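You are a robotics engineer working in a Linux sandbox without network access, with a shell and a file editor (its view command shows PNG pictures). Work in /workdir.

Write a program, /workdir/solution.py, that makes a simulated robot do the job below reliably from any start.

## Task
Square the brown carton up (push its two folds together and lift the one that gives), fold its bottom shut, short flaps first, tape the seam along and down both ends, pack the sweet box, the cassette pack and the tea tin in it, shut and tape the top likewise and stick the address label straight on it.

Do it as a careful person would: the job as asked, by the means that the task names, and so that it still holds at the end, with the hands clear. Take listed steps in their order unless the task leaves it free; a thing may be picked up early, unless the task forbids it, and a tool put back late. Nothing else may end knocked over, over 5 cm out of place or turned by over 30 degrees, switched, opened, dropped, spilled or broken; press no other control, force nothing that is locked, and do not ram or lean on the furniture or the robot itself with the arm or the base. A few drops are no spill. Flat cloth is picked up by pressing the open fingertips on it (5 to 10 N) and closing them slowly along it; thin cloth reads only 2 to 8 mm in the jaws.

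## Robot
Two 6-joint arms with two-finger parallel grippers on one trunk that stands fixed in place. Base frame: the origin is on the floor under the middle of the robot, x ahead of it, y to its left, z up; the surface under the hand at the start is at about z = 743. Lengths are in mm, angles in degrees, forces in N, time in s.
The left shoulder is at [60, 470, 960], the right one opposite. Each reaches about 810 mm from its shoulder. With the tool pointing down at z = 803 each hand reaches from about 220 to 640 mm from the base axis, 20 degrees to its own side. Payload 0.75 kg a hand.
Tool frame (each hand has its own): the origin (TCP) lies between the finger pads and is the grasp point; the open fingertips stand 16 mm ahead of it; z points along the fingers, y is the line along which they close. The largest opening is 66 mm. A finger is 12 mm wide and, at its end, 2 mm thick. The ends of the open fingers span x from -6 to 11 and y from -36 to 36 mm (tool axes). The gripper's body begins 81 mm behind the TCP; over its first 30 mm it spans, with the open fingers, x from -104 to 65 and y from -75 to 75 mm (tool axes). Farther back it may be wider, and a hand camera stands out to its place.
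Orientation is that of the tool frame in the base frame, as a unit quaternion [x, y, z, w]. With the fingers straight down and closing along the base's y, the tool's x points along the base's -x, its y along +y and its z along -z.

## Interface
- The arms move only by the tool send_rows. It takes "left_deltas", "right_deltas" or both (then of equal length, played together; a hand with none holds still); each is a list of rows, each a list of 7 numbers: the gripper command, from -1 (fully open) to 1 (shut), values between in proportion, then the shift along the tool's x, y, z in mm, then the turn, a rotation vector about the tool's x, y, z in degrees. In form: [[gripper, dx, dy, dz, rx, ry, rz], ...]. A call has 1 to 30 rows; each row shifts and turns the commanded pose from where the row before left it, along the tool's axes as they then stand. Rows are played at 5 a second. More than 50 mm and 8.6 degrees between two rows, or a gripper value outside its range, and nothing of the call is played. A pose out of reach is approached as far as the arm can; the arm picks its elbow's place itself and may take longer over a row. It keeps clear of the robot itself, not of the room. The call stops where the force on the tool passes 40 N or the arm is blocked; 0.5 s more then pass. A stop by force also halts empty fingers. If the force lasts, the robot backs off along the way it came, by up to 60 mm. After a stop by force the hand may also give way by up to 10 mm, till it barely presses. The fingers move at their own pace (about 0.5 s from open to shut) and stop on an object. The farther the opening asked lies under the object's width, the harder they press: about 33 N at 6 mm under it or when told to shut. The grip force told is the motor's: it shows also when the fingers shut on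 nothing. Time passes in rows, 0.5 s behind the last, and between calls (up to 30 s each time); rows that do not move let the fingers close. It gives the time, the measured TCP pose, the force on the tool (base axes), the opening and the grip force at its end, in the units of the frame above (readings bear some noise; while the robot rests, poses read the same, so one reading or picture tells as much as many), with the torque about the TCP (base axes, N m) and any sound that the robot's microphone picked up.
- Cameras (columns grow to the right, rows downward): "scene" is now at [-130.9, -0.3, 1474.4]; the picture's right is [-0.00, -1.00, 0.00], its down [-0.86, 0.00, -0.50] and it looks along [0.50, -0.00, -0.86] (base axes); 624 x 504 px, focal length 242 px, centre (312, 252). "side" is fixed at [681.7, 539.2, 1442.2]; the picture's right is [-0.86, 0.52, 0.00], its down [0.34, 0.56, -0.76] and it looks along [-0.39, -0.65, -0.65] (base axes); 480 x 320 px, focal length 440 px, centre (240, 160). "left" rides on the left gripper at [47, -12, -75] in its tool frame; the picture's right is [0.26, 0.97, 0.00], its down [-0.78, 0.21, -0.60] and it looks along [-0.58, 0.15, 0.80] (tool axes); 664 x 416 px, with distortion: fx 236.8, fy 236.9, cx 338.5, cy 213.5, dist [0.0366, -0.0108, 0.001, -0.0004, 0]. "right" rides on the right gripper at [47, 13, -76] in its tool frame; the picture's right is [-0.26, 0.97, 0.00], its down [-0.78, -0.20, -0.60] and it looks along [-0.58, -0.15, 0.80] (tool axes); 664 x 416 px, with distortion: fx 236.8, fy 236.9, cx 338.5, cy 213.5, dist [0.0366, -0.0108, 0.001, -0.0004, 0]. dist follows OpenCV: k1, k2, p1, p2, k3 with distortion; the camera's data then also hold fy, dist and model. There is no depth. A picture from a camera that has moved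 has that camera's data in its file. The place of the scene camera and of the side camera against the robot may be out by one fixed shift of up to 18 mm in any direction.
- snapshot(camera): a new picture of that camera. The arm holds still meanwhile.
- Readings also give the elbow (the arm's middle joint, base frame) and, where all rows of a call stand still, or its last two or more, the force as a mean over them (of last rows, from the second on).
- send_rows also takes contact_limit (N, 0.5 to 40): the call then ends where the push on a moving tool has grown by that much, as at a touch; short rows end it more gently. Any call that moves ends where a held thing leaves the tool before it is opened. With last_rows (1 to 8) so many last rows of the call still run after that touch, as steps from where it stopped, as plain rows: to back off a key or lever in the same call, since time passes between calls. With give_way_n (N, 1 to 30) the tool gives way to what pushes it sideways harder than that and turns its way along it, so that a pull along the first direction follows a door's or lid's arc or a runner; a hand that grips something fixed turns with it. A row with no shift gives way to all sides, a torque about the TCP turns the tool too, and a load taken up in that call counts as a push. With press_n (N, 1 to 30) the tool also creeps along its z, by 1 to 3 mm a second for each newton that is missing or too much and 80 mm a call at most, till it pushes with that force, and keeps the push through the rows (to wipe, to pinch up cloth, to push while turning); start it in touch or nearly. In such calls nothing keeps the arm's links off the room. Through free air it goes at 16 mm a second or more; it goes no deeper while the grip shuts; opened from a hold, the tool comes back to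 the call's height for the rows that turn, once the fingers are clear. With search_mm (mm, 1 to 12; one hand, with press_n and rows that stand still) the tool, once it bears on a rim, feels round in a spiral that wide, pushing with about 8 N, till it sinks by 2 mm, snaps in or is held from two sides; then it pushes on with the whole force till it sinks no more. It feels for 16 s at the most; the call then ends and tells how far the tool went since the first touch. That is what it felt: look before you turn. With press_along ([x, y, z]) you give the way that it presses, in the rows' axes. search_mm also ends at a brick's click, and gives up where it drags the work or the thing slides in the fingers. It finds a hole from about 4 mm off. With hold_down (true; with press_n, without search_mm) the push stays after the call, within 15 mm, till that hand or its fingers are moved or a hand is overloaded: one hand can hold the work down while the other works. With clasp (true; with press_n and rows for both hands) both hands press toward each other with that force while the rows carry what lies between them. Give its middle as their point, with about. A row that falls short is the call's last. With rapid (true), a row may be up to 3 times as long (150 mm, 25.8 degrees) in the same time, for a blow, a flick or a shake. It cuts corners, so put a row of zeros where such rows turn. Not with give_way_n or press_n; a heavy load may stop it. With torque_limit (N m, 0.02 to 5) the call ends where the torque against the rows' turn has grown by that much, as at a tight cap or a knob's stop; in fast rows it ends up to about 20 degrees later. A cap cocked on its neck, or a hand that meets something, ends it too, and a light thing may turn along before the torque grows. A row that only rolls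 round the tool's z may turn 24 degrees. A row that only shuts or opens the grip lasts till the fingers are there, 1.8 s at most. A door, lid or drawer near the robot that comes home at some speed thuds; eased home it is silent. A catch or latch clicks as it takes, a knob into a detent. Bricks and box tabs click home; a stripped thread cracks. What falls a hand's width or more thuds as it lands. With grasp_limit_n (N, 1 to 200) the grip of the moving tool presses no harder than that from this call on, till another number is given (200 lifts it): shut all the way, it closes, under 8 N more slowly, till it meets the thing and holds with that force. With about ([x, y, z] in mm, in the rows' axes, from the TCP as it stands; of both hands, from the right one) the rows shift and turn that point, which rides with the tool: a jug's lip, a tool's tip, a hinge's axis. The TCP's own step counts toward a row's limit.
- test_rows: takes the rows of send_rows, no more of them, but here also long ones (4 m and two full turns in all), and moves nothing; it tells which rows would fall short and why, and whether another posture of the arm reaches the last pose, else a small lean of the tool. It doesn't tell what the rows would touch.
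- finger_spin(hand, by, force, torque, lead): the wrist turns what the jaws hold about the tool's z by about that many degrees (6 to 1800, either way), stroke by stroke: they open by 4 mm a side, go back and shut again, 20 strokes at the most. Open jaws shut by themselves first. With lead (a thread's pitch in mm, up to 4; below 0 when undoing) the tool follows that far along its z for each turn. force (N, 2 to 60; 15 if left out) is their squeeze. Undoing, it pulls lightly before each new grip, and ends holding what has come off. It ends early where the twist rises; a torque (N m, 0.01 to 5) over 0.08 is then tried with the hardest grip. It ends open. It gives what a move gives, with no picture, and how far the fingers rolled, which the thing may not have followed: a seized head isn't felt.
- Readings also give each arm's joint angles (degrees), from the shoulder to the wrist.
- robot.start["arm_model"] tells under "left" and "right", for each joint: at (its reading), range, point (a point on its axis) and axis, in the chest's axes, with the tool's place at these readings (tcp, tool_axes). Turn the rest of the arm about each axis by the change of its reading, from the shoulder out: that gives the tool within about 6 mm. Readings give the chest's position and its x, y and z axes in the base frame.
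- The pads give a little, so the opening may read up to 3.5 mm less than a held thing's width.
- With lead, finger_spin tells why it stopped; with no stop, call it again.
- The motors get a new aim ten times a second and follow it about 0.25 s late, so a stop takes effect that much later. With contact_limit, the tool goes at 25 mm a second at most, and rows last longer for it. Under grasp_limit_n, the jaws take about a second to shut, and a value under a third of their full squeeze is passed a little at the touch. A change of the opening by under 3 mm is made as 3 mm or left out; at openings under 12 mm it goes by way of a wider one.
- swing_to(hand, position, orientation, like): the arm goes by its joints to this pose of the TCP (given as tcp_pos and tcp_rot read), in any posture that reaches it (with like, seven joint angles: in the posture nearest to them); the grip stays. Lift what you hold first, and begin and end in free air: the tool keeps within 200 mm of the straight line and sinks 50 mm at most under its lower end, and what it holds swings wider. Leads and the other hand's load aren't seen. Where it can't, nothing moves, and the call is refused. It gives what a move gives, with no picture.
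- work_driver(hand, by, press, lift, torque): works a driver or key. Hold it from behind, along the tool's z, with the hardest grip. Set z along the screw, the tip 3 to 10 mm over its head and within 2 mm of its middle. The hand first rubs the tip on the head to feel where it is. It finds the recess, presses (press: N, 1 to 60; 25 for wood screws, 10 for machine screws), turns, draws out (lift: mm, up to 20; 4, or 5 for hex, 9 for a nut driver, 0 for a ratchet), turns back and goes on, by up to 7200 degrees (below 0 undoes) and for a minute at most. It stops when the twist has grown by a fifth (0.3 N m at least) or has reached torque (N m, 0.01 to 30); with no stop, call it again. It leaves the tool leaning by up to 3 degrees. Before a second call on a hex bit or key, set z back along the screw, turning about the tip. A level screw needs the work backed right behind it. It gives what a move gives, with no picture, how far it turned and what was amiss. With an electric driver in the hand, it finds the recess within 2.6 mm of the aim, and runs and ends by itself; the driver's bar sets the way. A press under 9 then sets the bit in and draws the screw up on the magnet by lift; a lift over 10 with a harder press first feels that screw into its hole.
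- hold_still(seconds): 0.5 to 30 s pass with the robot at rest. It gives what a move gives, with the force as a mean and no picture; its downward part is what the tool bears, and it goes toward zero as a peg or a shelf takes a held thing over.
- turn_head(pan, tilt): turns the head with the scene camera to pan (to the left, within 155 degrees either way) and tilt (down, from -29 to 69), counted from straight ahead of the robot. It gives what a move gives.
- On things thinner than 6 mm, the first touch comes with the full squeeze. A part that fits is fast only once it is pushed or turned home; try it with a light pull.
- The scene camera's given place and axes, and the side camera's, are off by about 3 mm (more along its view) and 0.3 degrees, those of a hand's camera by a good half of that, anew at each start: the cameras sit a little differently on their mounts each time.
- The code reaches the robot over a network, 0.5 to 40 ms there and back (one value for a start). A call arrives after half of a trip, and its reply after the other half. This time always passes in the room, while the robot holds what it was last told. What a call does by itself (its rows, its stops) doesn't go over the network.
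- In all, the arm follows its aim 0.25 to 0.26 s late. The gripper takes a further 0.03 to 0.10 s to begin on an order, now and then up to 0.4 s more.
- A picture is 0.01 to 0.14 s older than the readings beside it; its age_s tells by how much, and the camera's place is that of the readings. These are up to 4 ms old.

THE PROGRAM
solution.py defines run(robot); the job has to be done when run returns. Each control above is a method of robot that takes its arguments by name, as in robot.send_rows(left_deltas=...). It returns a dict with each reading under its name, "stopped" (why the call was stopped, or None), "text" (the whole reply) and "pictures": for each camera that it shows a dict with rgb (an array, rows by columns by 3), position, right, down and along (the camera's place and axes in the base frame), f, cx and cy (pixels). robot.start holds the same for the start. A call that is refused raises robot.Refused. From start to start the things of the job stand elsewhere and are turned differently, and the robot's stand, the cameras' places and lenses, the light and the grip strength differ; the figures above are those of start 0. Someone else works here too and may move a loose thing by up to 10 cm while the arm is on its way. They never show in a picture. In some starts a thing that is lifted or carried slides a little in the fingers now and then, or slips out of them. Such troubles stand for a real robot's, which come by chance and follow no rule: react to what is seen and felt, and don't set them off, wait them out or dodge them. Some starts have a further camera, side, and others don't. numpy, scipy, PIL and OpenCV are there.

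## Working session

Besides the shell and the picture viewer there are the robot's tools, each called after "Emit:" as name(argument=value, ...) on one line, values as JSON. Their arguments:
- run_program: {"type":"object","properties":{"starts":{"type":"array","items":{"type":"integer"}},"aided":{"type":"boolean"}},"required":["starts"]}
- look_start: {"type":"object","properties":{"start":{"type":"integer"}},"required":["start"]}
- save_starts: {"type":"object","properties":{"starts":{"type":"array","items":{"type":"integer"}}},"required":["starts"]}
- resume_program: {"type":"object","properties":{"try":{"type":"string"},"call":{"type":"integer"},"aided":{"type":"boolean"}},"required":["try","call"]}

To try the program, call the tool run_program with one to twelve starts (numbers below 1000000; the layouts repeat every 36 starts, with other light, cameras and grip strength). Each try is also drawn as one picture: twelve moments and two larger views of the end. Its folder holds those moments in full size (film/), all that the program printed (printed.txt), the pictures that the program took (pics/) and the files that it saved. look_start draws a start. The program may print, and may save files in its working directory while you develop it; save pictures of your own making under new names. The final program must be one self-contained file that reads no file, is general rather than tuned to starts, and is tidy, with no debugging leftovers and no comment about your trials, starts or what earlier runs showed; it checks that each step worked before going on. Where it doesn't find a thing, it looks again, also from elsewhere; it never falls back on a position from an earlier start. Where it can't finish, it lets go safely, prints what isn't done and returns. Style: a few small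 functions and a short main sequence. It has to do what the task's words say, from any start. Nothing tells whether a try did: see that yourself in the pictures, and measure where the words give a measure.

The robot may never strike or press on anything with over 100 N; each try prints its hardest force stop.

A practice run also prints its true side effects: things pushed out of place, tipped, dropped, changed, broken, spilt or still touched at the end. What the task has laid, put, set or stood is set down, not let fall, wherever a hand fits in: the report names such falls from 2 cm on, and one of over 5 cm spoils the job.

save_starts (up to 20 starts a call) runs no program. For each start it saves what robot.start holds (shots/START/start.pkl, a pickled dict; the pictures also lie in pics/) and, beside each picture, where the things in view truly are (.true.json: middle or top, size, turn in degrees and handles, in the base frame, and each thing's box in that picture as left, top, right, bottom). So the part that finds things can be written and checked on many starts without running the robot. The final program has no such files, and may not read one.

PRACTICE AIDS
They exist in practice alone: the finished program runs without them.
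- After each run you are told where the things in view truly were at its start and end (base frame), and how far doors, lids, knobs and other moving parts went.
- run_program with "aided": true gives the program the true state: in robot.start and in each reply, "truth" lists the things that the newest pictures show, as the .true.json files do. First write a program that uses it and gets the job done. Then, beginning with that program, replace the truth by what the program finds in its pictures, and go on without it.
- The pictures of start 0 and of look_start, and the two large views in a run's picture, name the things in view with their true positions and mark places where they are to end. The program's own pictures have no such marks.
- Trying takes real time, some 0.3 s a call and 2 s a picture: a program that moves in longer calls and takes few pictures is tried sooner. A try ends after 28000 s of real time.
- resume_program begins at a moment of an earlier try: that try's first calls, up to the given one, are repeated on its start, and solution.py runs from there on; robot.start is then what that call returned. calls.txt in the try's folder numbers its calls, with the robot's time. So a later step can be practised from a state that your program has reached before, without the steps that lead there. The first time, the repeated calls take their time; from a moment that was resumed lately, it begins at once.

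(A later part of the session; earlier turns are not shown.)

View /workdir/v/a.png

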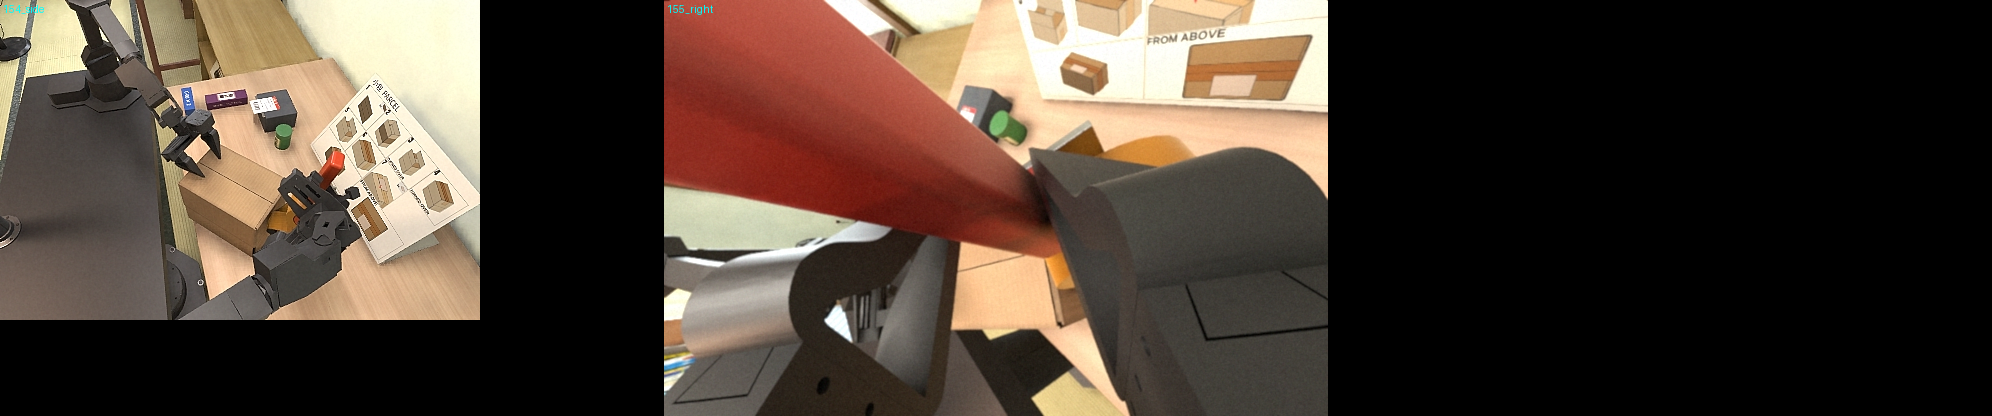

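```bash
cd /workdir; ls; ls dev src
```

```text
__pycache__
dev
last
mk
pics
runs
shots
solution.py
src
start0
v
dev:
ba.py
bot1.py
box1.py
cal1.py
cal2.py
cal3.py
dims.pkl
dog.py
e_1.py
e_2.py
e_cal.py
e_short_ok.py
e_sq.py
e_sq_ok.py
e_thr.py
gun1.py
kin.py
lg.py
lib0.py
mont.py
rect.py
stiff.py
top.py
vis.py

src:
p1_math.py
p2_shapes.py
p3_vision.py
```

```bash
cd /workdir; cat dev/bot1.py; cat dev/kin.py; cat dev/box1.py dev/gun1.py dev/dog.py mk last
```

```text
import builtins
OUT=open('out.txt','w')
def print(*a,**k): builtins.print(*a,**k,file=OUT,flush=True)
OFF={'left':np.array([0,.16,-.35,-.92,1.54,-.23]),'right':np.array([-1.09,-.32,-.42,2.72,1.89,-.04])}
GIVE=np.array([.39,.36,.2,.9,.25,2.5]); LOG=[]; LAG=np.array([.1,.95,.42,.2,.22,.2])
class Stop(Exception): pass
class Bot:
    def __init__(s,robot):
        s.r=robot; s.last=robot.start; s.cmd={}; s.g={}; s.T={}; s.pics=[]; s.quiet=False; s.q={}; s.qc={}; s.dir={}; s.bias={}; s.push={h:np.zeros(3) for h in SIDE}; s.pushed=dict(s.push)
        for h in('left','right'):
            s.sync(h); s.bias[h]=np.zeros(6); w=s.last[h+'_width']
            s.g[h]=1 if s.last[h+'_grip_force']>5 else float(np.clip(1-w/33,-1,1))
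        s.note(robot.start)
    def note(s,rep):
        for l in rep['text'].split('\n'):
            if 'heard' in l or 'out of reach' in l or 'clear' in l: print('   !',l[:140])
        for t in rep.get('truth') or []: s.T[t['name'].replace('brown carton ','')]=t
    def pose(s,h):
        return fk(h,s.qm(h)+OFF[h])
    def qm(s,h):
        return ik(h,np.array(s.last[h+'_tcp_pos']),Rot.from_quat(s.last[h+'_tcp_rot']).as_matrix(),joints(s.last,h))
    def F(s,h): return np.array(s.last[h+'_wrist_force'])
    def snap(s,*cams):
        for c in cams:
            r=s.r.snapshot(camera=c); s.note(r); p=dict(r['pictures'][c]); p['cam']=c
            p['rep']={k:v for k,v in s.last.items() if k not in('pictures',)}; p['T']=dict(s.T); s.pics.append(p)
    def play(s,paths,learn=False,**kw):
        n=max(map(len,paths.values())); Q={}
        for h,path in paths.items():
            path=list(path)+[path[-1]]*(n-len(path)); Q[h]=[np.r_[s.qc[h],s.g[h]]]
            for i,(p,R,g) in enumerate(path):
                q=ik(h,p,R,s.q[h])-OFF[h]; s.dir[h]=np.clip(s.dir[h]+(q-s.q[h])/.1,-1,1); s.q[h]=q
                if reach(h,p,R)>602 and i==n-1: print('REACH',h,p)
                pp,_,pts,ax=chain(h,q); F=s.pushed[h]+(s.push[h]-s.pushed[h])*min(1,(i+1)/min(n,4))
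                Q[h].append(np.r_[q+LAG*s.dir[h]+s.bias[h]+GIVE*(np.cross(ax,(pp-pts)/1000)@F),g])
            s.cmd[h]=path[-1][:2]; s.g[h]=path[-1][2]; s.qc[h]=Q[h][-1][:6]; s.pushed[h]=s.push[h]
        rows={h:[] for h in Q}
        for i in range(n):
            k=1
            for h in Q:
                (p0,R0),(p1,R1)=fk(h,Q[h][i]),fk(h,Q[h][i+1])
                k=max(k,int(np.ceil(max(np.linalg.norm(p1-p0)/47,np.linalg.norm(rotvec(R0.T@R1))/8))))
            for h in Q:
                P=[fk(h,Q[h][i]+(Q[h][i+1]-Q[h][i])*j/k) for j in range(k+1)]
                rows[h]+=[[float(v) for v in [Q[h][i+1][6],*(R0.T@(p1-p0)),*rotvec(R0.T@R1)]] for (p0,R0),(p1,R1) in zip(P,P[1:])]
        for i in range(0,len(rows[h]),30):
            s.last=s.r.send_rows(**{h+'_deltas':r[i:i+30] for h,r in rows.items()},**kw); s.note(s.last)
            if s.last['stopped']:
                for h in SIDE: s.sync(h); s.push[h]=s.pushed[h]=np.zeros(3)
                break
        LOG.append(dict(q=dict(s.q),qc=dict(s.qc),dir=dict(s.dir),hands=list(Q),learn=learn,rep={k:v for k,v in s.last.items() if k!='pictures'}))
        for h in rows:
            pm,Rm=s.pose(h); p,R=s.cmd[h]
            if learn and not s.last['stopped']: s.bias[h]=s.bias[h]+.8*(s.q[h]-joints(s.last,h))
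            if not s.quiet or s.last['stopped']: print(h[0],s.last['t'],pm.round(),'e',pm-p,'F',s.F(h).round(),'w',s.last[h+'_width'],s.last['stopped'] or '')
        if s.last['stopped'] and 'contact_limit' not in kw: s.snap('side','scene'); raise Stop()
        return s.last['stopped']
    def sync(s,h):
        s.cmd[h]=s.pose(h); s.q[h]=s.qm(h); s.qc[h]=s.q[h]; s.dir[h]=np.zeros(6)
    def line(s,h,pts,step=35,turn=7):
        p0,R0=s.cmd[h]; g=s.g[h]; out=[]
        for w in pts:
            p=p0 if w[0] is None else np.array(w[0],float); R=R0 if len(w)<2 or w[1] is None else w[1]
            if len(w)>2 and w[2] is not None: g=w[2]
            rv=rotvec(R0.T@R); n=max(1,int(np.ceil(max(np.linalg.norm(p-p0)/step,np.linalg.norm(rv)/turn))))
            out+=[(p0+(p-p0)*i/n,R0@Rot.from_rotvec(np.radians(rv)*i/n).as_matrix(),g) for i in range(1,n+1)]; p0,R0=p,R
        return out
    def go(s,h,p=None,R=None,g=None,step=35,turn=7,**kw):
        return s.play({h:s.line(h,[(p,R,g)],step,turn)},**kw)
    def via(s,h,pts,step=35,turn=7,**kw):
        return s.play({h:s.line(h,pts,step,turn)},**kw)
    def both(s,l,r,step=35,turn=7,**kw):
        return s.play({'left':s.line('left',l,step,turn),'right':s.line('right',r,step,turn)},**kw)
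    def by(s,h,d,**kw): return s.go(h,s.cmd[h][0]+d,**kw)
    def fix(s,h,p,n=3,tol=1.5):
        for i in range(n):
            e=np.array(p)-s.pose(h)[0]
            if np.linalg.norm(e)<tol: break
            s.by(h,e)
    def save(s):
        pickle.dump(dict(log=LOG,pics=s.pics),open('log.pkl','wb'))
DOWN=frame([0,0,-1],x=[-1,0,0])
CAMP={'left':np.array([47,-12,-75.]),'right':np.array([47,13,-76.])}
CAMA={'left':unit([-.58,.15,.8]),'right':unit([-.58,-.15,.8])}
def run(robot):
    b=Bot(robot)
    try: main(b)
    except Stop: pass
    finally:
        b.save(); OUT.close()

def st(b,tag=''):
    T=b.T; c=T['brown carton']; print('   ',tag,c['centre'],c['yaw'],c['tilt'],' '.join(''.join(w[0] for w in k.split())+'=%d'%T[k]['now'] for k in T if 'now' in T[k] and (abs(T[k]['now'])>1) and k not in('back wall','right wall')))
def topgrip(h,p,yaw):
    d=p-shoulder(h); az=np.degrees(np.arctan2(d[1],d[0])); yaw=az+(yaw-az+90)%180-90
    return rot('z',yaw)@DOWN
def shift(b,h,name,xy,yaw):
    t=b.T[name]; p=np.array([*t['centre'][:2],t['foot_top_z'][1]-12]); R=topgrip(h,p,t['yaw']); p2=np.array([*xy,p[2]]); R2=topgrip(h,p2,yaw)
    b.go(h,p+UP*110,R,-1,learn=True); b.go(h,p+UP*40,learn=True); b.go(h,p,step=15); b.go(h,g=1)
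    b.via(h,[(p+UP*110,),(p2+UP*110,R2),(p2+UP*20,)],learn=True); b.go(h,p2,step=10); b.go(h,g=-1); b.go(h,p2+UP*120)
sind=lambda a:np.sin(np.radians(a)); cosd=lambda a:np.cos(np.radians(a))
def lookat(b,h,eye,target,xh=None):
    eye=np.array(eye,float); d=unit(np.array(target)-eye); best=None
    B=frame(CAMA[h],x=[1,0,0])
    for a in range(0,360,15):
        R=rot(d,a)@frame(d,x=[1,.1,.01])@B.T; p=eye-R@CAMP[h]; q=ik(h,p,R)
        low=min((p+R@k)[2] for k in([0,36,16],[0,-36,16],[-104,0,-81],[-104,0,-125],[0,75,-81],[0,-75,-81],[65,0,-80]))
        c=max(0,reach(h,p,R)-580)*5+abs(q[3])*.5+abs(q[5])*.2+max(0,q[4]-115)*9+max(0,20-q[4])*5+max(0,815-low)*9
        if best is None or c<best[0]: best=(c,p,R)
    b.via(h,[(b.cmd[h][0]+UP*40,),(best[1]+UP*40,best[2]),(best[1],)],learn=True); b.snap(h)
import numpy as np, pickle, time, json
from scipy.spatial.transform import Rotation as Rot
np.set_printoptions(precision=1, suppress=True, linewidth=190)
SIDE={'left':1,'right':-1}
UP=np.array([0,0,1.])
def unit(v):
    v=np.asarray(v,float); return v/np.linalg.norm(v)
def rot(axis,deg):
    if isinstance(axis,str): axis=np.eye(3)['xyz'.index(axis)]
    return Rot.from_rotvec(unit(axis)*np.radians(deg)).as_matrix()
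def rotvec(R): return np.degrees(Rot.from_matrix(R).as_rotvec())
def frame(z,x=None,y=None):
    z=unit(z)
    if x is not None:
        x=np.asarray(x,float); x=unit(x-z*(x@z)); y=np.cross(z,x)
    else:
        y=np.asarray(y,float); y=unit(y-z*(y@z)); x=np.cross(y,z)
    return np.column_stack([x,y,z])
L1,L2,L3,BEND=305.94,300.,199.8,11.31
T0=np.array([[0,0,1.],[0,1,0],[-1,0,0]])
def shoulder(h): return np.array([60,470.*SIDE[h],960])
def chain(h,q):
    m=-SIDE[h]
    A=rot('z',m*q[0]); B=A@rot('y',q[1]+q[2]-90); C=B@rot('x',m*q[3]); D=C@rot('y',q[4])
    s=shoulder(h); e=s+A@rot('y',q[1]+BEND)@UP*L1; w=e+B[:,0]*L2; p=w+D[:,0]*L3
    pts=np.array([s,s,e,w,w,p]); ax=np.array([m*UP,A[:,1],A[:,1],m*B[:,0],C[:,1],m*D[:,0]])
    return p,D@rot('x',m*q[5])@T0,pts,ax
def fk(h,q): return chain(h,q)[:2]
def ik(h,p,R,near=None):
    m=-SIDE[h]; w=p-R[:,2]*L3-shoulder(h); r=np.hypot(w[0],w[1]); d=np.linalg.norm(w)
    a=np.degrees(np.arctan2(w[1],w[0])); dd=min(d,L1+L2-.01)
    acos=lambda c:np.degrees(np.arccos(np.clip(c,-1,1)))
    q2=np.degrees(np.arctan2(r,w[2]))-acos((L1**2+dd**2-L2**2)/(2*L1*dd))-BEND
    q3=180-acos((L1**2+L2**2-dd**2)/(2*L1*L2))+BEND
    M=(rot('z',a)@rot('y',q2+q3-90)).T@R@T0.T
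    q5=acos(M[0,0]); q4=np.degrees(np.arctan2(M[1,0],-M[2,0])); q6=np.degrees(np.arctan2(M[0,1],M[0,2]))
    wrap=lambda x:(x+180)%360-180
    c=[np.array([m*a,q2,q3,m*q4,q5,m*q6]),np.array([m*a,q2,q3,wrap(m*q4+180),-q5,wrap(m*q6+180)])]
    if near is None: return c[0]
    return min(c,key=lambda q:np.abs(q-near).sum())
def reach(h,p,R): return np.linalg.norm(p-R[:,2]*L3-shoulder(h))
def joints(rep,h): return np.delete(np.array(rep[h+'_joint angles']),2)
DOWN=frame([0,0,-1],x=[-1,0,0])
def boxf(b):
    T=b.T; l,r=np.array(T['left wall']['centre']),np.array(T['right wall']['centre']); u=rot('z',T['brown carton']['yaw'])[:,0]
    return (l+r)/2,u,np.cross(UP,u)
def sf(b,tag=''):
    T=b.T; c=T['brown carton']; print(' ',tag,c['centre'],c['yaw'],c['tilt'],'sq',T['left wall']['now'],*[(e[0],[round(T.get(f'{k} {e} flap',{'now':-99})['now']) for k in('left','right','front','back')]) for e in('bottom','top')],b.F('left').round(),b.F('right').round())
ROLLER=np.array([141,-51,0.])
def gunin(b):
    t=b.T['red tape gun']; p,R=b.pose('right'); c=R.T@(t['centre']-p); h=R.T@(t['handles'][0]-p)
    d=(c-h)*[1,0,1]; x=unit(d); y=np.array([0,1.,0]); return c,np.column_stack([x,y,np.cross(x,y)])
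def gs(b,tag=''):
    t=b.T['red tape gun']; p,R=b.pose('right'); c,G=gunin(b)
    print('  gun',tag,'grip',(-G.T@c).round(),'pitch',np.degrees(np.arctan2(G[2,0],-G[0,0])).round(1),'tilt',t.get('tilt'),'roller',(p+R@(c+G@ROLLER)).round(),'F',b.F('right').round(),b.last['right_width'],*[l for l in b.last['text'].split('\n') if 'sound' in l or 'heard' in l])
def rs(b,tag):
    T=b.T; b.snap('scene'); t=T['red tape gun']; p,R=b.pose('right'); c,u,v=boxf(b); k,G=gunin(b); d=R.T@(np.array(t['centre'])-t['handles'][0]); y=np.degrees(np.arcsin(d[1]/94.6))-10.7
    r=np.array(t['centre'])+R@G@rot('z',y)@ROLLER-c; print(tag,'roller',np.array([r@u,r@v,r[2]-54.7]).round(),'yield',round(y),'tilt',t['tilt'],b.F('right').round(),b.last['right_width'])
import threading as _th, os as _os
_dog=_th.Timer(900,lambda:_os._exit(3)); _dog.daemon=True; _dog.start()
#!/bin/sh
cd /workdir; cat dev/dog.py dev/kin.py dev/bot1.py "$@" > solution.py; python3 -m py_compile solution.py; date
#!/bin/bash
# last [cols scale] : print out.txt of the newest run, montage of its pictures
cd /workdir; R=$(ls -dt runs/* | head -1); echo $R; cat $R/out.txt | tr -d "'" | tr -s ' '; cat $R/printed.txt | tail -15
python3 dev/mont.py v/a.png ${1:-3} ${2:-0.8} $(ls $R/pics/*.png | grep -v "${SKIP:-/000_}" | tail -n +${3:-1} | head -${4:-12})
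```

```bash
cd /workdir; cat src/p1_math.py src/p2_shapes.py src/p3_vision.py
```

```text
"""Make up a flat carton, pack it, tape it and label it with a two-armed robot (mm, degrees, N)."""
import itertools
from collections import namedtuple

import cv2
import numpy as np
from scipy.spatial.transform import Rotation

# ---------------------------------------------------------------- geometry

X, Y, UP = np.eye(3)
CORNERS = np.array(list(itertools.product((-1.0, 1.0), repeat=3)))


class Failed(Exception):
    """A step did not work and cannot be made good."""


def unit(v):
    return np.asarray(v, float) / np.linalg.norm(v)


def norm(v):
    return np.linalg.norm(v, axis=-1)


def sin(angle):
    return np.sin(np.radians(angle))


def cos(angle):
    return np.cos(np.radians(angle))


def acos(value):
    return np.degrees(np.arccos(np.clip(value, -1, 1)))


def heading(v):
    return np.degrees(np.arctan2(v[1], v[0]))


def wrap(angle, period=360):
    return (angle + period / 2) % period - period / 2


def rot(rotvec):
    return cv2.Rodrigues(np.radians(np.asarray(rotvec, float)))[0]


def rotvec(R):
    return np.degrees(Rotation.from_matrix(R[:3, :3]).as_rotvec())


def pose(p=(0, 0, 0), R=np.eye(3)):
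    T = np.eye(4)
    T[:3, :3], T[:3, 3] = R, p
    return T


def turn(vector, about=(0, 0, 0)):
    """The turn by a rotation vector about a point."""
    R = rot(vector)
    return pose(about - R @ np.asarray(about, float), R)


def inv(T):
    return pose(-T[:3, :3].T @ T[:3, 3], T[:3, :3].T)


def apply(T, points):
    return np.asarray(points, float) @ T[:3, :3].T + T[:3, 3]


def axes(z, x):
    """The orientation with this z axis whose x axis is nearest to the given one."""
    z = unit(z)
    y = unit(np.cross(z, x))
    return np.column_stack([np.cross(y, z), y, z])


def between(A, B, share):
    return pose(A[:3, 3] + share * (B - A)[:3, 3], A[:3, :3] @ rot(share * rotvec(inv(A) @ B)))


def gap(A, B):
    """The distance and the angle between two poses."""
    return norm((A - B)[:3, 3]), acos((np.sum(A[:3, :3] * B[:3, :3]) - 1) / 2)


# ---------------------------------------------------------------- the arms' build

SIDE = {"left": 1, "right": -1}
SHOULDER = {hand: np.array([60, 470.0 * side, 960]) for hand, side in SIDE.items()}
UPPER_ARM, FOREARM, HAND, ELBOW_BEND = 305.94, 300.0, 199.8, 11.31
TOOL_AXES = axes(X, -UP)


def links(hand, q):
    """The poses of the upper arm, the forearm, the wrist and the tool."""
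    mirror = -SIDE[hand]
    waist = rot(UP * mirror * q[0])
    upper = pose(SHOULDER[hand], waist @ rot(Y * (q[1] + ELBOW_BEND - 90)))
    fore = pose(apply(upper, X * UPPER_ARM), waist @ rot(Y * (q[1] + q[2] - 90)) @ rot(X * mirror * q[3]))
    wrist = fore @ pose(X * FOREARM, rot(Y * q[4]))
    return upper, fore, wrist, wrist @ pose(X * HAND, rot(X * mirror * q[5]) @ TOOL_AXES)


def forward(hand, q):
    return links(hand, q)[3]


def stretch(hand, T):
    """How far the wrist is from the shoulder."""
    return norm(T[:3, 3] - HAND * T[:3, 2] - SHOULDER[hand])


def inverse(hand, T, near=(0, 0, 0, 0, 90, 0)):
    mirror = -SIDE[hand]
    wrist = T[:3, 3] - HAND * T[:3, 2] - SHOULDER[hand]
    d = min(norm(wrist), UPPER_ARM + FOREARM - 0.5)
    lift = acos(wrist[2] / norm(wrist)) - acos((UPPER_ARM**2 + d * d - FOREARM**2) / (2 * UPPER_ARM * d))
    elbow = 180 - acos((UPPER_ARM**2 + FOREARM**2 - d * d) / (2 * UPPER_ARM * FOREARM))
    M = (rot(UP * heading(wrist)) @ rot(Y * (lift + elbow - 90))).T @ T[:3, :3] @ TOOL_AXES.T
    roll, pitch, spin = mirror * heading((-M[2, 0], M[1, 0])), acos(M[0, 0]), mirror * heading((M[0, 2], M[0, 1]))
    arm = [mirror * heading(wrist), lift - ELBOW_BEND, elbow + ELBOW_BEND]
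    both = np.array([arm + [roll, pitch, spin], arm + [wrap(roll + 180), -pitch, wrap(spin + 180)]])
    return both[np.argmin(np.abs(both - near).sum(1))]


# ---------------------------------------------------------------- shapes

Part = namedtuple("Part", "T half edges")   # a block's pose, its half sizes, the lines that show on it
EDGE_ENDS = [(i, j) for i in range(8) for j in range(i) if bin(i ^ j).count("1") == 1]
NO_EDGES = np.zeros((0, 2, 3))


def block(T, low, high, edges=None):
    low, high = np.array(low, float), np.array(high, float)
    half = np.abs(high - low) / 2
    return Part(T @ pose((low + high) / 2), half, (CORNERS * half)[EDGE_ENDS] if edges is None else edges)


def drum(T, centre, radius, low, high, rims=(1,)):
    n = 16 if radius > 20 else 10
    ring = np.array([[cos(a), sin(a), 0] for a in np.linspace(0, 360, n + 1)]) * radius / cos(150 / n)
    ring = np.stack([ring[:-1], ring[1:]], 1)
    edges = np.concatenate([ring + UP * rim * (high - low) / 2 for rim in rims])
    return Part(T @ pose([*centre, (low + high) / 2]), np.array([0.72 * radius] * 2 + [(high - low) / 2]), edges)


def finger_points(width, side):
    """The corners of a finger in the tool frame."""
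    sections = [(16, -6, 7, 2.5), (-38, -12, 22, 25), (-66, -14, 22, 26)]
    return np.array([[x, side * (width / 2 + y), z] for z, a, b, t in sections for x in (a, b) for y in (0, t)])


def arm_parts(hand, q):
    upper, fore, wrist, tool = links(hand, q)
    return [block(upper, (-30, -45, -40), (335, 45, 85)), block(fore, (-30, -42, -42), (325, 42, 42)),
            block(wrist, (0, -35, -35), (90, 35, 35)), block(tool, (-38, -75, -111), (38, 75, -72)),
            block(tool, (-104, -28, -125), (-38, 28, -75)), block(tool, (38, -28, -105), (65, 28, -68))]


CARD = 3.5                          # the carton's board
LENGTH, WIDTH, FLAP = 220, 150, 75.5
FLAPS = ("front", "right", "back", "left")


def carton_walls(T, square):
    """Each wall's frame (x along it, y into the carton, z to the top), half length and half height."""
    corner = T @ pose((-LENGTH / 2, -WIDTH / 2, 0))
    for length, height, bend in [(LENGTH, 53, square), (WIDTH, 49, 180 - square)] * 2:
        yield corner @ pose((length / 2, -CARD / 2, 0)), length / 2, height
        corner = corner @ pose(X * length, rot(UP * bend))


def carton_parts(T, square, top=(0,) * 4, bottom=(0,) * 4, D=(1, 4, 0, 0)):
    parts = []
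    for i, (wall, length, height) in enumerate(carton_walls(T, square)):
        parts.append(block(wall, (-length, -CARD / 2, -height), (length, CARD / 2, height)))
        for way, angle in ((1, top[i]), (-1, bottom[i])):
            hinge, a = wall @ pose(UP * way * height, rot(-X * way * angle)), length - D[i % 2]
            parts.append(block(hinge, (-a, -CARD / 2, 0), (a, CARD / 2, way * (FLAP + D[2 + i % 2]))))
    return parts


# ---------------------------------------------------------------- matching shapes to pictures


class View:
    """A picture, with the arms' readings at that moment."""

    def __init__(self, camera, picture, joints, widths):
        self.camera, self.picture, self.joints, self.widths = camera, picture, joints, widths
        self.rgb = np.ascontiguousarray(picture["rgb"], np.uint8)
        self.told = pose(picture["position"], axes(picture["along"], picture["right"]))
        self.blurs = {}

    def place(self, state):
        """Where the camera truly is."""
        error = state[self.camera + " camera"]
        if self.camera == "scene":
            return pose(self.told[:3, 3] + error[:3], rot(error[3:]) @ self.told[:3, :3])
        hand, q = self.camera, self.joints[self.camera]
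        return forward(hand, q + state[hand]) @ inv(forward(hand, q)) @ self.told @ pose(error[:3], rot(error[3:]))

    def pixels(self, points):
        """The pixels of points given in the camera's axes."""
        c, z = self.picture, np.maximum(points[..., 2], 1.0)
        x, y = points[..., 0] / z, points[..., 1] / z
        if c.get("dist") is not None:
            r = np.minimum(x * x + y * y, 3.0)
            bulge = 1 + c["dist"][0] * r + c["dist"][1] * r * r
            x, y = x * bulge + c["dist"][3] * r, y * bulge + c["dist"][2] * r
        return np.clip(np.stack([c["cx"] + c["f"] * x, c["cy"] + c.get("fy", c["f"]) * y], -1) - 0.5, -9000, 9000)

    def project(self, state, points):
        return self.pixels(apply(inv(self.place(state)), points))

    def blurred(self, sigma):
        if sigma not in self.blurs:
            self.blurs[sigma] = cv2.GaussianBlur(np.sqrt(self.rgb.astype(np.float32) + 10) / 6, (0, 0), sigma)
        return self.blurs[sigma]

    def clear(self, state):
        """The mask of the pixels that no arm hides."""
        mask = np.zeros(self.rgb.shape[:2], np.uint8)
        mask[2:-2, 2:-2] = 1
        for hand in SIDE:
            q = self.joints[hand] + state[hand]
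            hulls = [apply(forward(hand, q), finger_points(self.widths[hand], side)) for side in (1, -1)]
            if hand != self.camera:
                hulls += [apply(part.T, CORNERS * part.half) for part in arm_parts(hand, q)]
            for hull in hulls:
                hull = apply(inv(self.place(state)), hull)
                if hull[:, 2].min() > 5:
                    cv2.fillConvexPoly(mask, cv2.convexHull(self.pixels(hull).astype(np.int32)), 0)
        return cv2.erode(mask, np.ones((3, 3) if self.camera == "scene" else (15, 15), np.uint8))


def sample(image, uv):
    flat = uv.reshape(-1, 2).astype(np.float32)
    grid = np.resize(flat, (len(flat) // 1000 + 1, 1000, 2))
    values = cv2.remap(image, grid, None, cv2.INTER_LINEAR, borderMode=cv2.BORDER_REPLICATE)
    return values.reshape(-1, *image.shape[2:])[:len(flat)].reshape(uv.shape[:-1] + image.shape[2:])


def hidden(eye, points, parts):
    result = np.zeros(len(points), bool)
    for part in parts:
        start, half = apply(inv(part.T), eye), part.half - 0.3
        if half.min() > 0:
            ray = apply(inv(part.T), points) - start + 1e-9
            a, b = (-half - start) / ray, (half - start) / ray
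            enter, leave = np.minimum(a, b).max(1), np.maximum(a, b).min(1)
            result |= (enter < leave) & (enter > 0) & (enter < 1)
    return result


def seen_strokes(view, state, parts, others=(), pixels=10):
    """Short pieces of the parts' edges that are in sight: the part of each, and its ends on that part."""
    eye, owners, ends = view.place(state)[:3, 3], [], [NO_EDGES]
    for i, part in enumerate(parts):
        for a, b in part.edges:
            size = max(12, pixels * norm(apply(part.T, (a + b) / 2) - eye) / view.picture["f"])
            if norm(b - a) > 6:
                cuts = np.linspace(a, b, max(1, round(norm(b - a) / size)) + 1)
                ends.append(np.stack([cuts[:-1], cuts[1:]], 1) / part.half)
                owners += [i] * (len(cuts) - 1)
    owners, ends = np.array(owners, int), np.concatenate(ends)
    world = stroke_ends(parts, owners, ends)
    local = apply(inv(view.place(state)), world)
    uv = view.pixels(local)
    keep = (local[..., 2].min(1) > 15) & (norm(uv[:, 1] - uv[:, 0]) > 2) & sample(view.clear(state), uv).all(1)
    keep &= ~hidden(eye, world.mean(1), [*parts, *others])
    return owners[keep], ends[keep]


def stroke_ends(parts, owners, ends):
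    T = np.array([part.T * (*part.half, 1) for part in parts])[owners]
    return np.einsum("nij,nkj->nki", T[:, :3, :3], ends) + T[:, None, :3, 3]


def across(uv, count=5):
    """Points along strokes given by their ends, and the strokes' normals."""
    way = uv[..., 1, :] - uv[..., 0, :]
    points = uv[..., :1, :] + way[..., None, :] * np.linspace(0.1, 0.9, count)[:, None]
    return points, way[..., ::-1] * (1, -1) / (norm(way)[..., None] + 1e-6)


def edge_score(view, uv, sigma):
    """For each stroke, how clearly (0 to 1) the picture has an edge along it."""
    points, normal = across(uv, 3)
    reach, image = normal[..., None, :] * (0.5 + sigma), view.blurred(sigma)
    steps = sample(image, points + reach) - sample(image, points - reach)
    mean = steps.mean(-2)
    strength = np.maximum(norm(mean) - 0.8 * norm(steps - mean[..., None, :]).mean(-1), 0)
    return strength / (strength + 0.08)


def find_edges(view, uv, reach):
    """For each stroke the nearest clear edge: a point on it, its normal and a weight."""
    points, normal = across(uv, 7)
    offsets = np.arange(-reach - 1.5, reach + 1.6, 0.5)
    profile = sample(view.blurred(0.7), points[:, None] + offsets[:, None, None] * normal[:, None, None]).mean(2)
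    slope, offsets = norm(profile[:, 2:] ** 2 - profile[:, :-2] ** 2), offsets[2:-2]
    slope /= 2 * profile.mean((1, 2))[:, None]
    before, peak, after = slope[:, :-2], slope[:, 1:-1], slope[:, 2:]
    merit = ((peak >= before) & (peak > after)) * peak / (peak + 0.06) * np.exp(-0.7 * (offsets / reach) ** 2)
    pick = np.arange(len(uv)), merit.argmax(1)
    fine = 0.25 * (after[pick] - before[pick]) / (np.abs(2 * peak[pick] - before[pick] - after[pick]) + 1e-6)
    weight = np.clip((peak[pick] - 0.015) / 0.04, 0, 1) * (merit[pick] > 0)
    return uv.mean(1) + normal * (offsets[pick[1]] + np.clip(fine, -1, 1))[:, None], normal, weight


def fit_edges(views, state, shape, priors, others=(), reaches=(4, 3, 2, 1.5)):
    """Adjust the entries of state named in priors (mean, spread) till shape(state) lies on the pictures' edges.

    Gives, for each view, the share of the strokes that met an edge."""
    slots = [(name, i) for name, (_, spread) in priors.items() for i in np.flatnonzero(spread)]
    mean, spread = (np.array([priors[name][k][i] for name, i in slots], float) for k in (0, 1))
    for reach in reaches:
        parts = shape(state)
        strokes = [seen_strokes(view, state, parts, others) for view in views]
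        found = [find_edges(view, view.project(state, stroke_ends(parts, *s)), reach)
                 for view, s in zip(views, strokes)]

        def misses():
            now = shape(state)
            return np.concatenate([((view.project(state, stroke_ends(now, *s)).mean(1) - f[0]) * f[1]).sum(1)
                                   for view, s, f in zip(views, strokes, found)])

        miss, weight, columns = misses(), np.concatenate([f[2] for f in found]), []
        for name, i in slots:
            state[name][i] += 0.02
            columns.append((misses() - miss) / 0.02)
            state[name][i] -= 0.02
        J, step = np.array(columns).T, np.zeros(len(slots))
        pull = (np.array([state[name][i] for name, i in slots]) - mean) / spread**2
        for scale in np.geomspace(reach, 0.25 * reach, 6):
            w = weight / (1 + ((miss + J @ step) / scale) ** 2) ** 2
            step = -np.linalg.solve(J.T @ (J * w[:, None]) + np.diag(spread**-2.0), J.T @ (w * miss) + pull)
        for (name, i), change in zip(slots, step):
            state[name][i] += change
    met = np.split(weight * (np.abs(miss + J @ step) < 1), np.cumsum([len(f[2]) for f in found])[:-1])
    return np.array([m.sum() / (len(m) + 3) for m in met])


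def search(score, start, spread, count=300, rounds=6):
    """The best of clouds of trial values that close in on the highest score."""
    random = np.random.default_rng(0)
    mean, cover, best = np.array(start, float), np.diag(np.square(spread, dtype=float)), np.array(start, float)
    for _ in range(rounds):
        trials = np.vstack([best, random.multivariate_normal(mean, cover, count)])
        elite = trials[np.argsort(-score(trials))[:max(8, count // 15)]]
        cover = 0.5 * (elite - mean).T @ (elite - mean) / len(elite) + 0.5 * np.atleast_2d(np.cov(elite.T))
        best, mean = elite[0], elite.mean(0)
    return best
```

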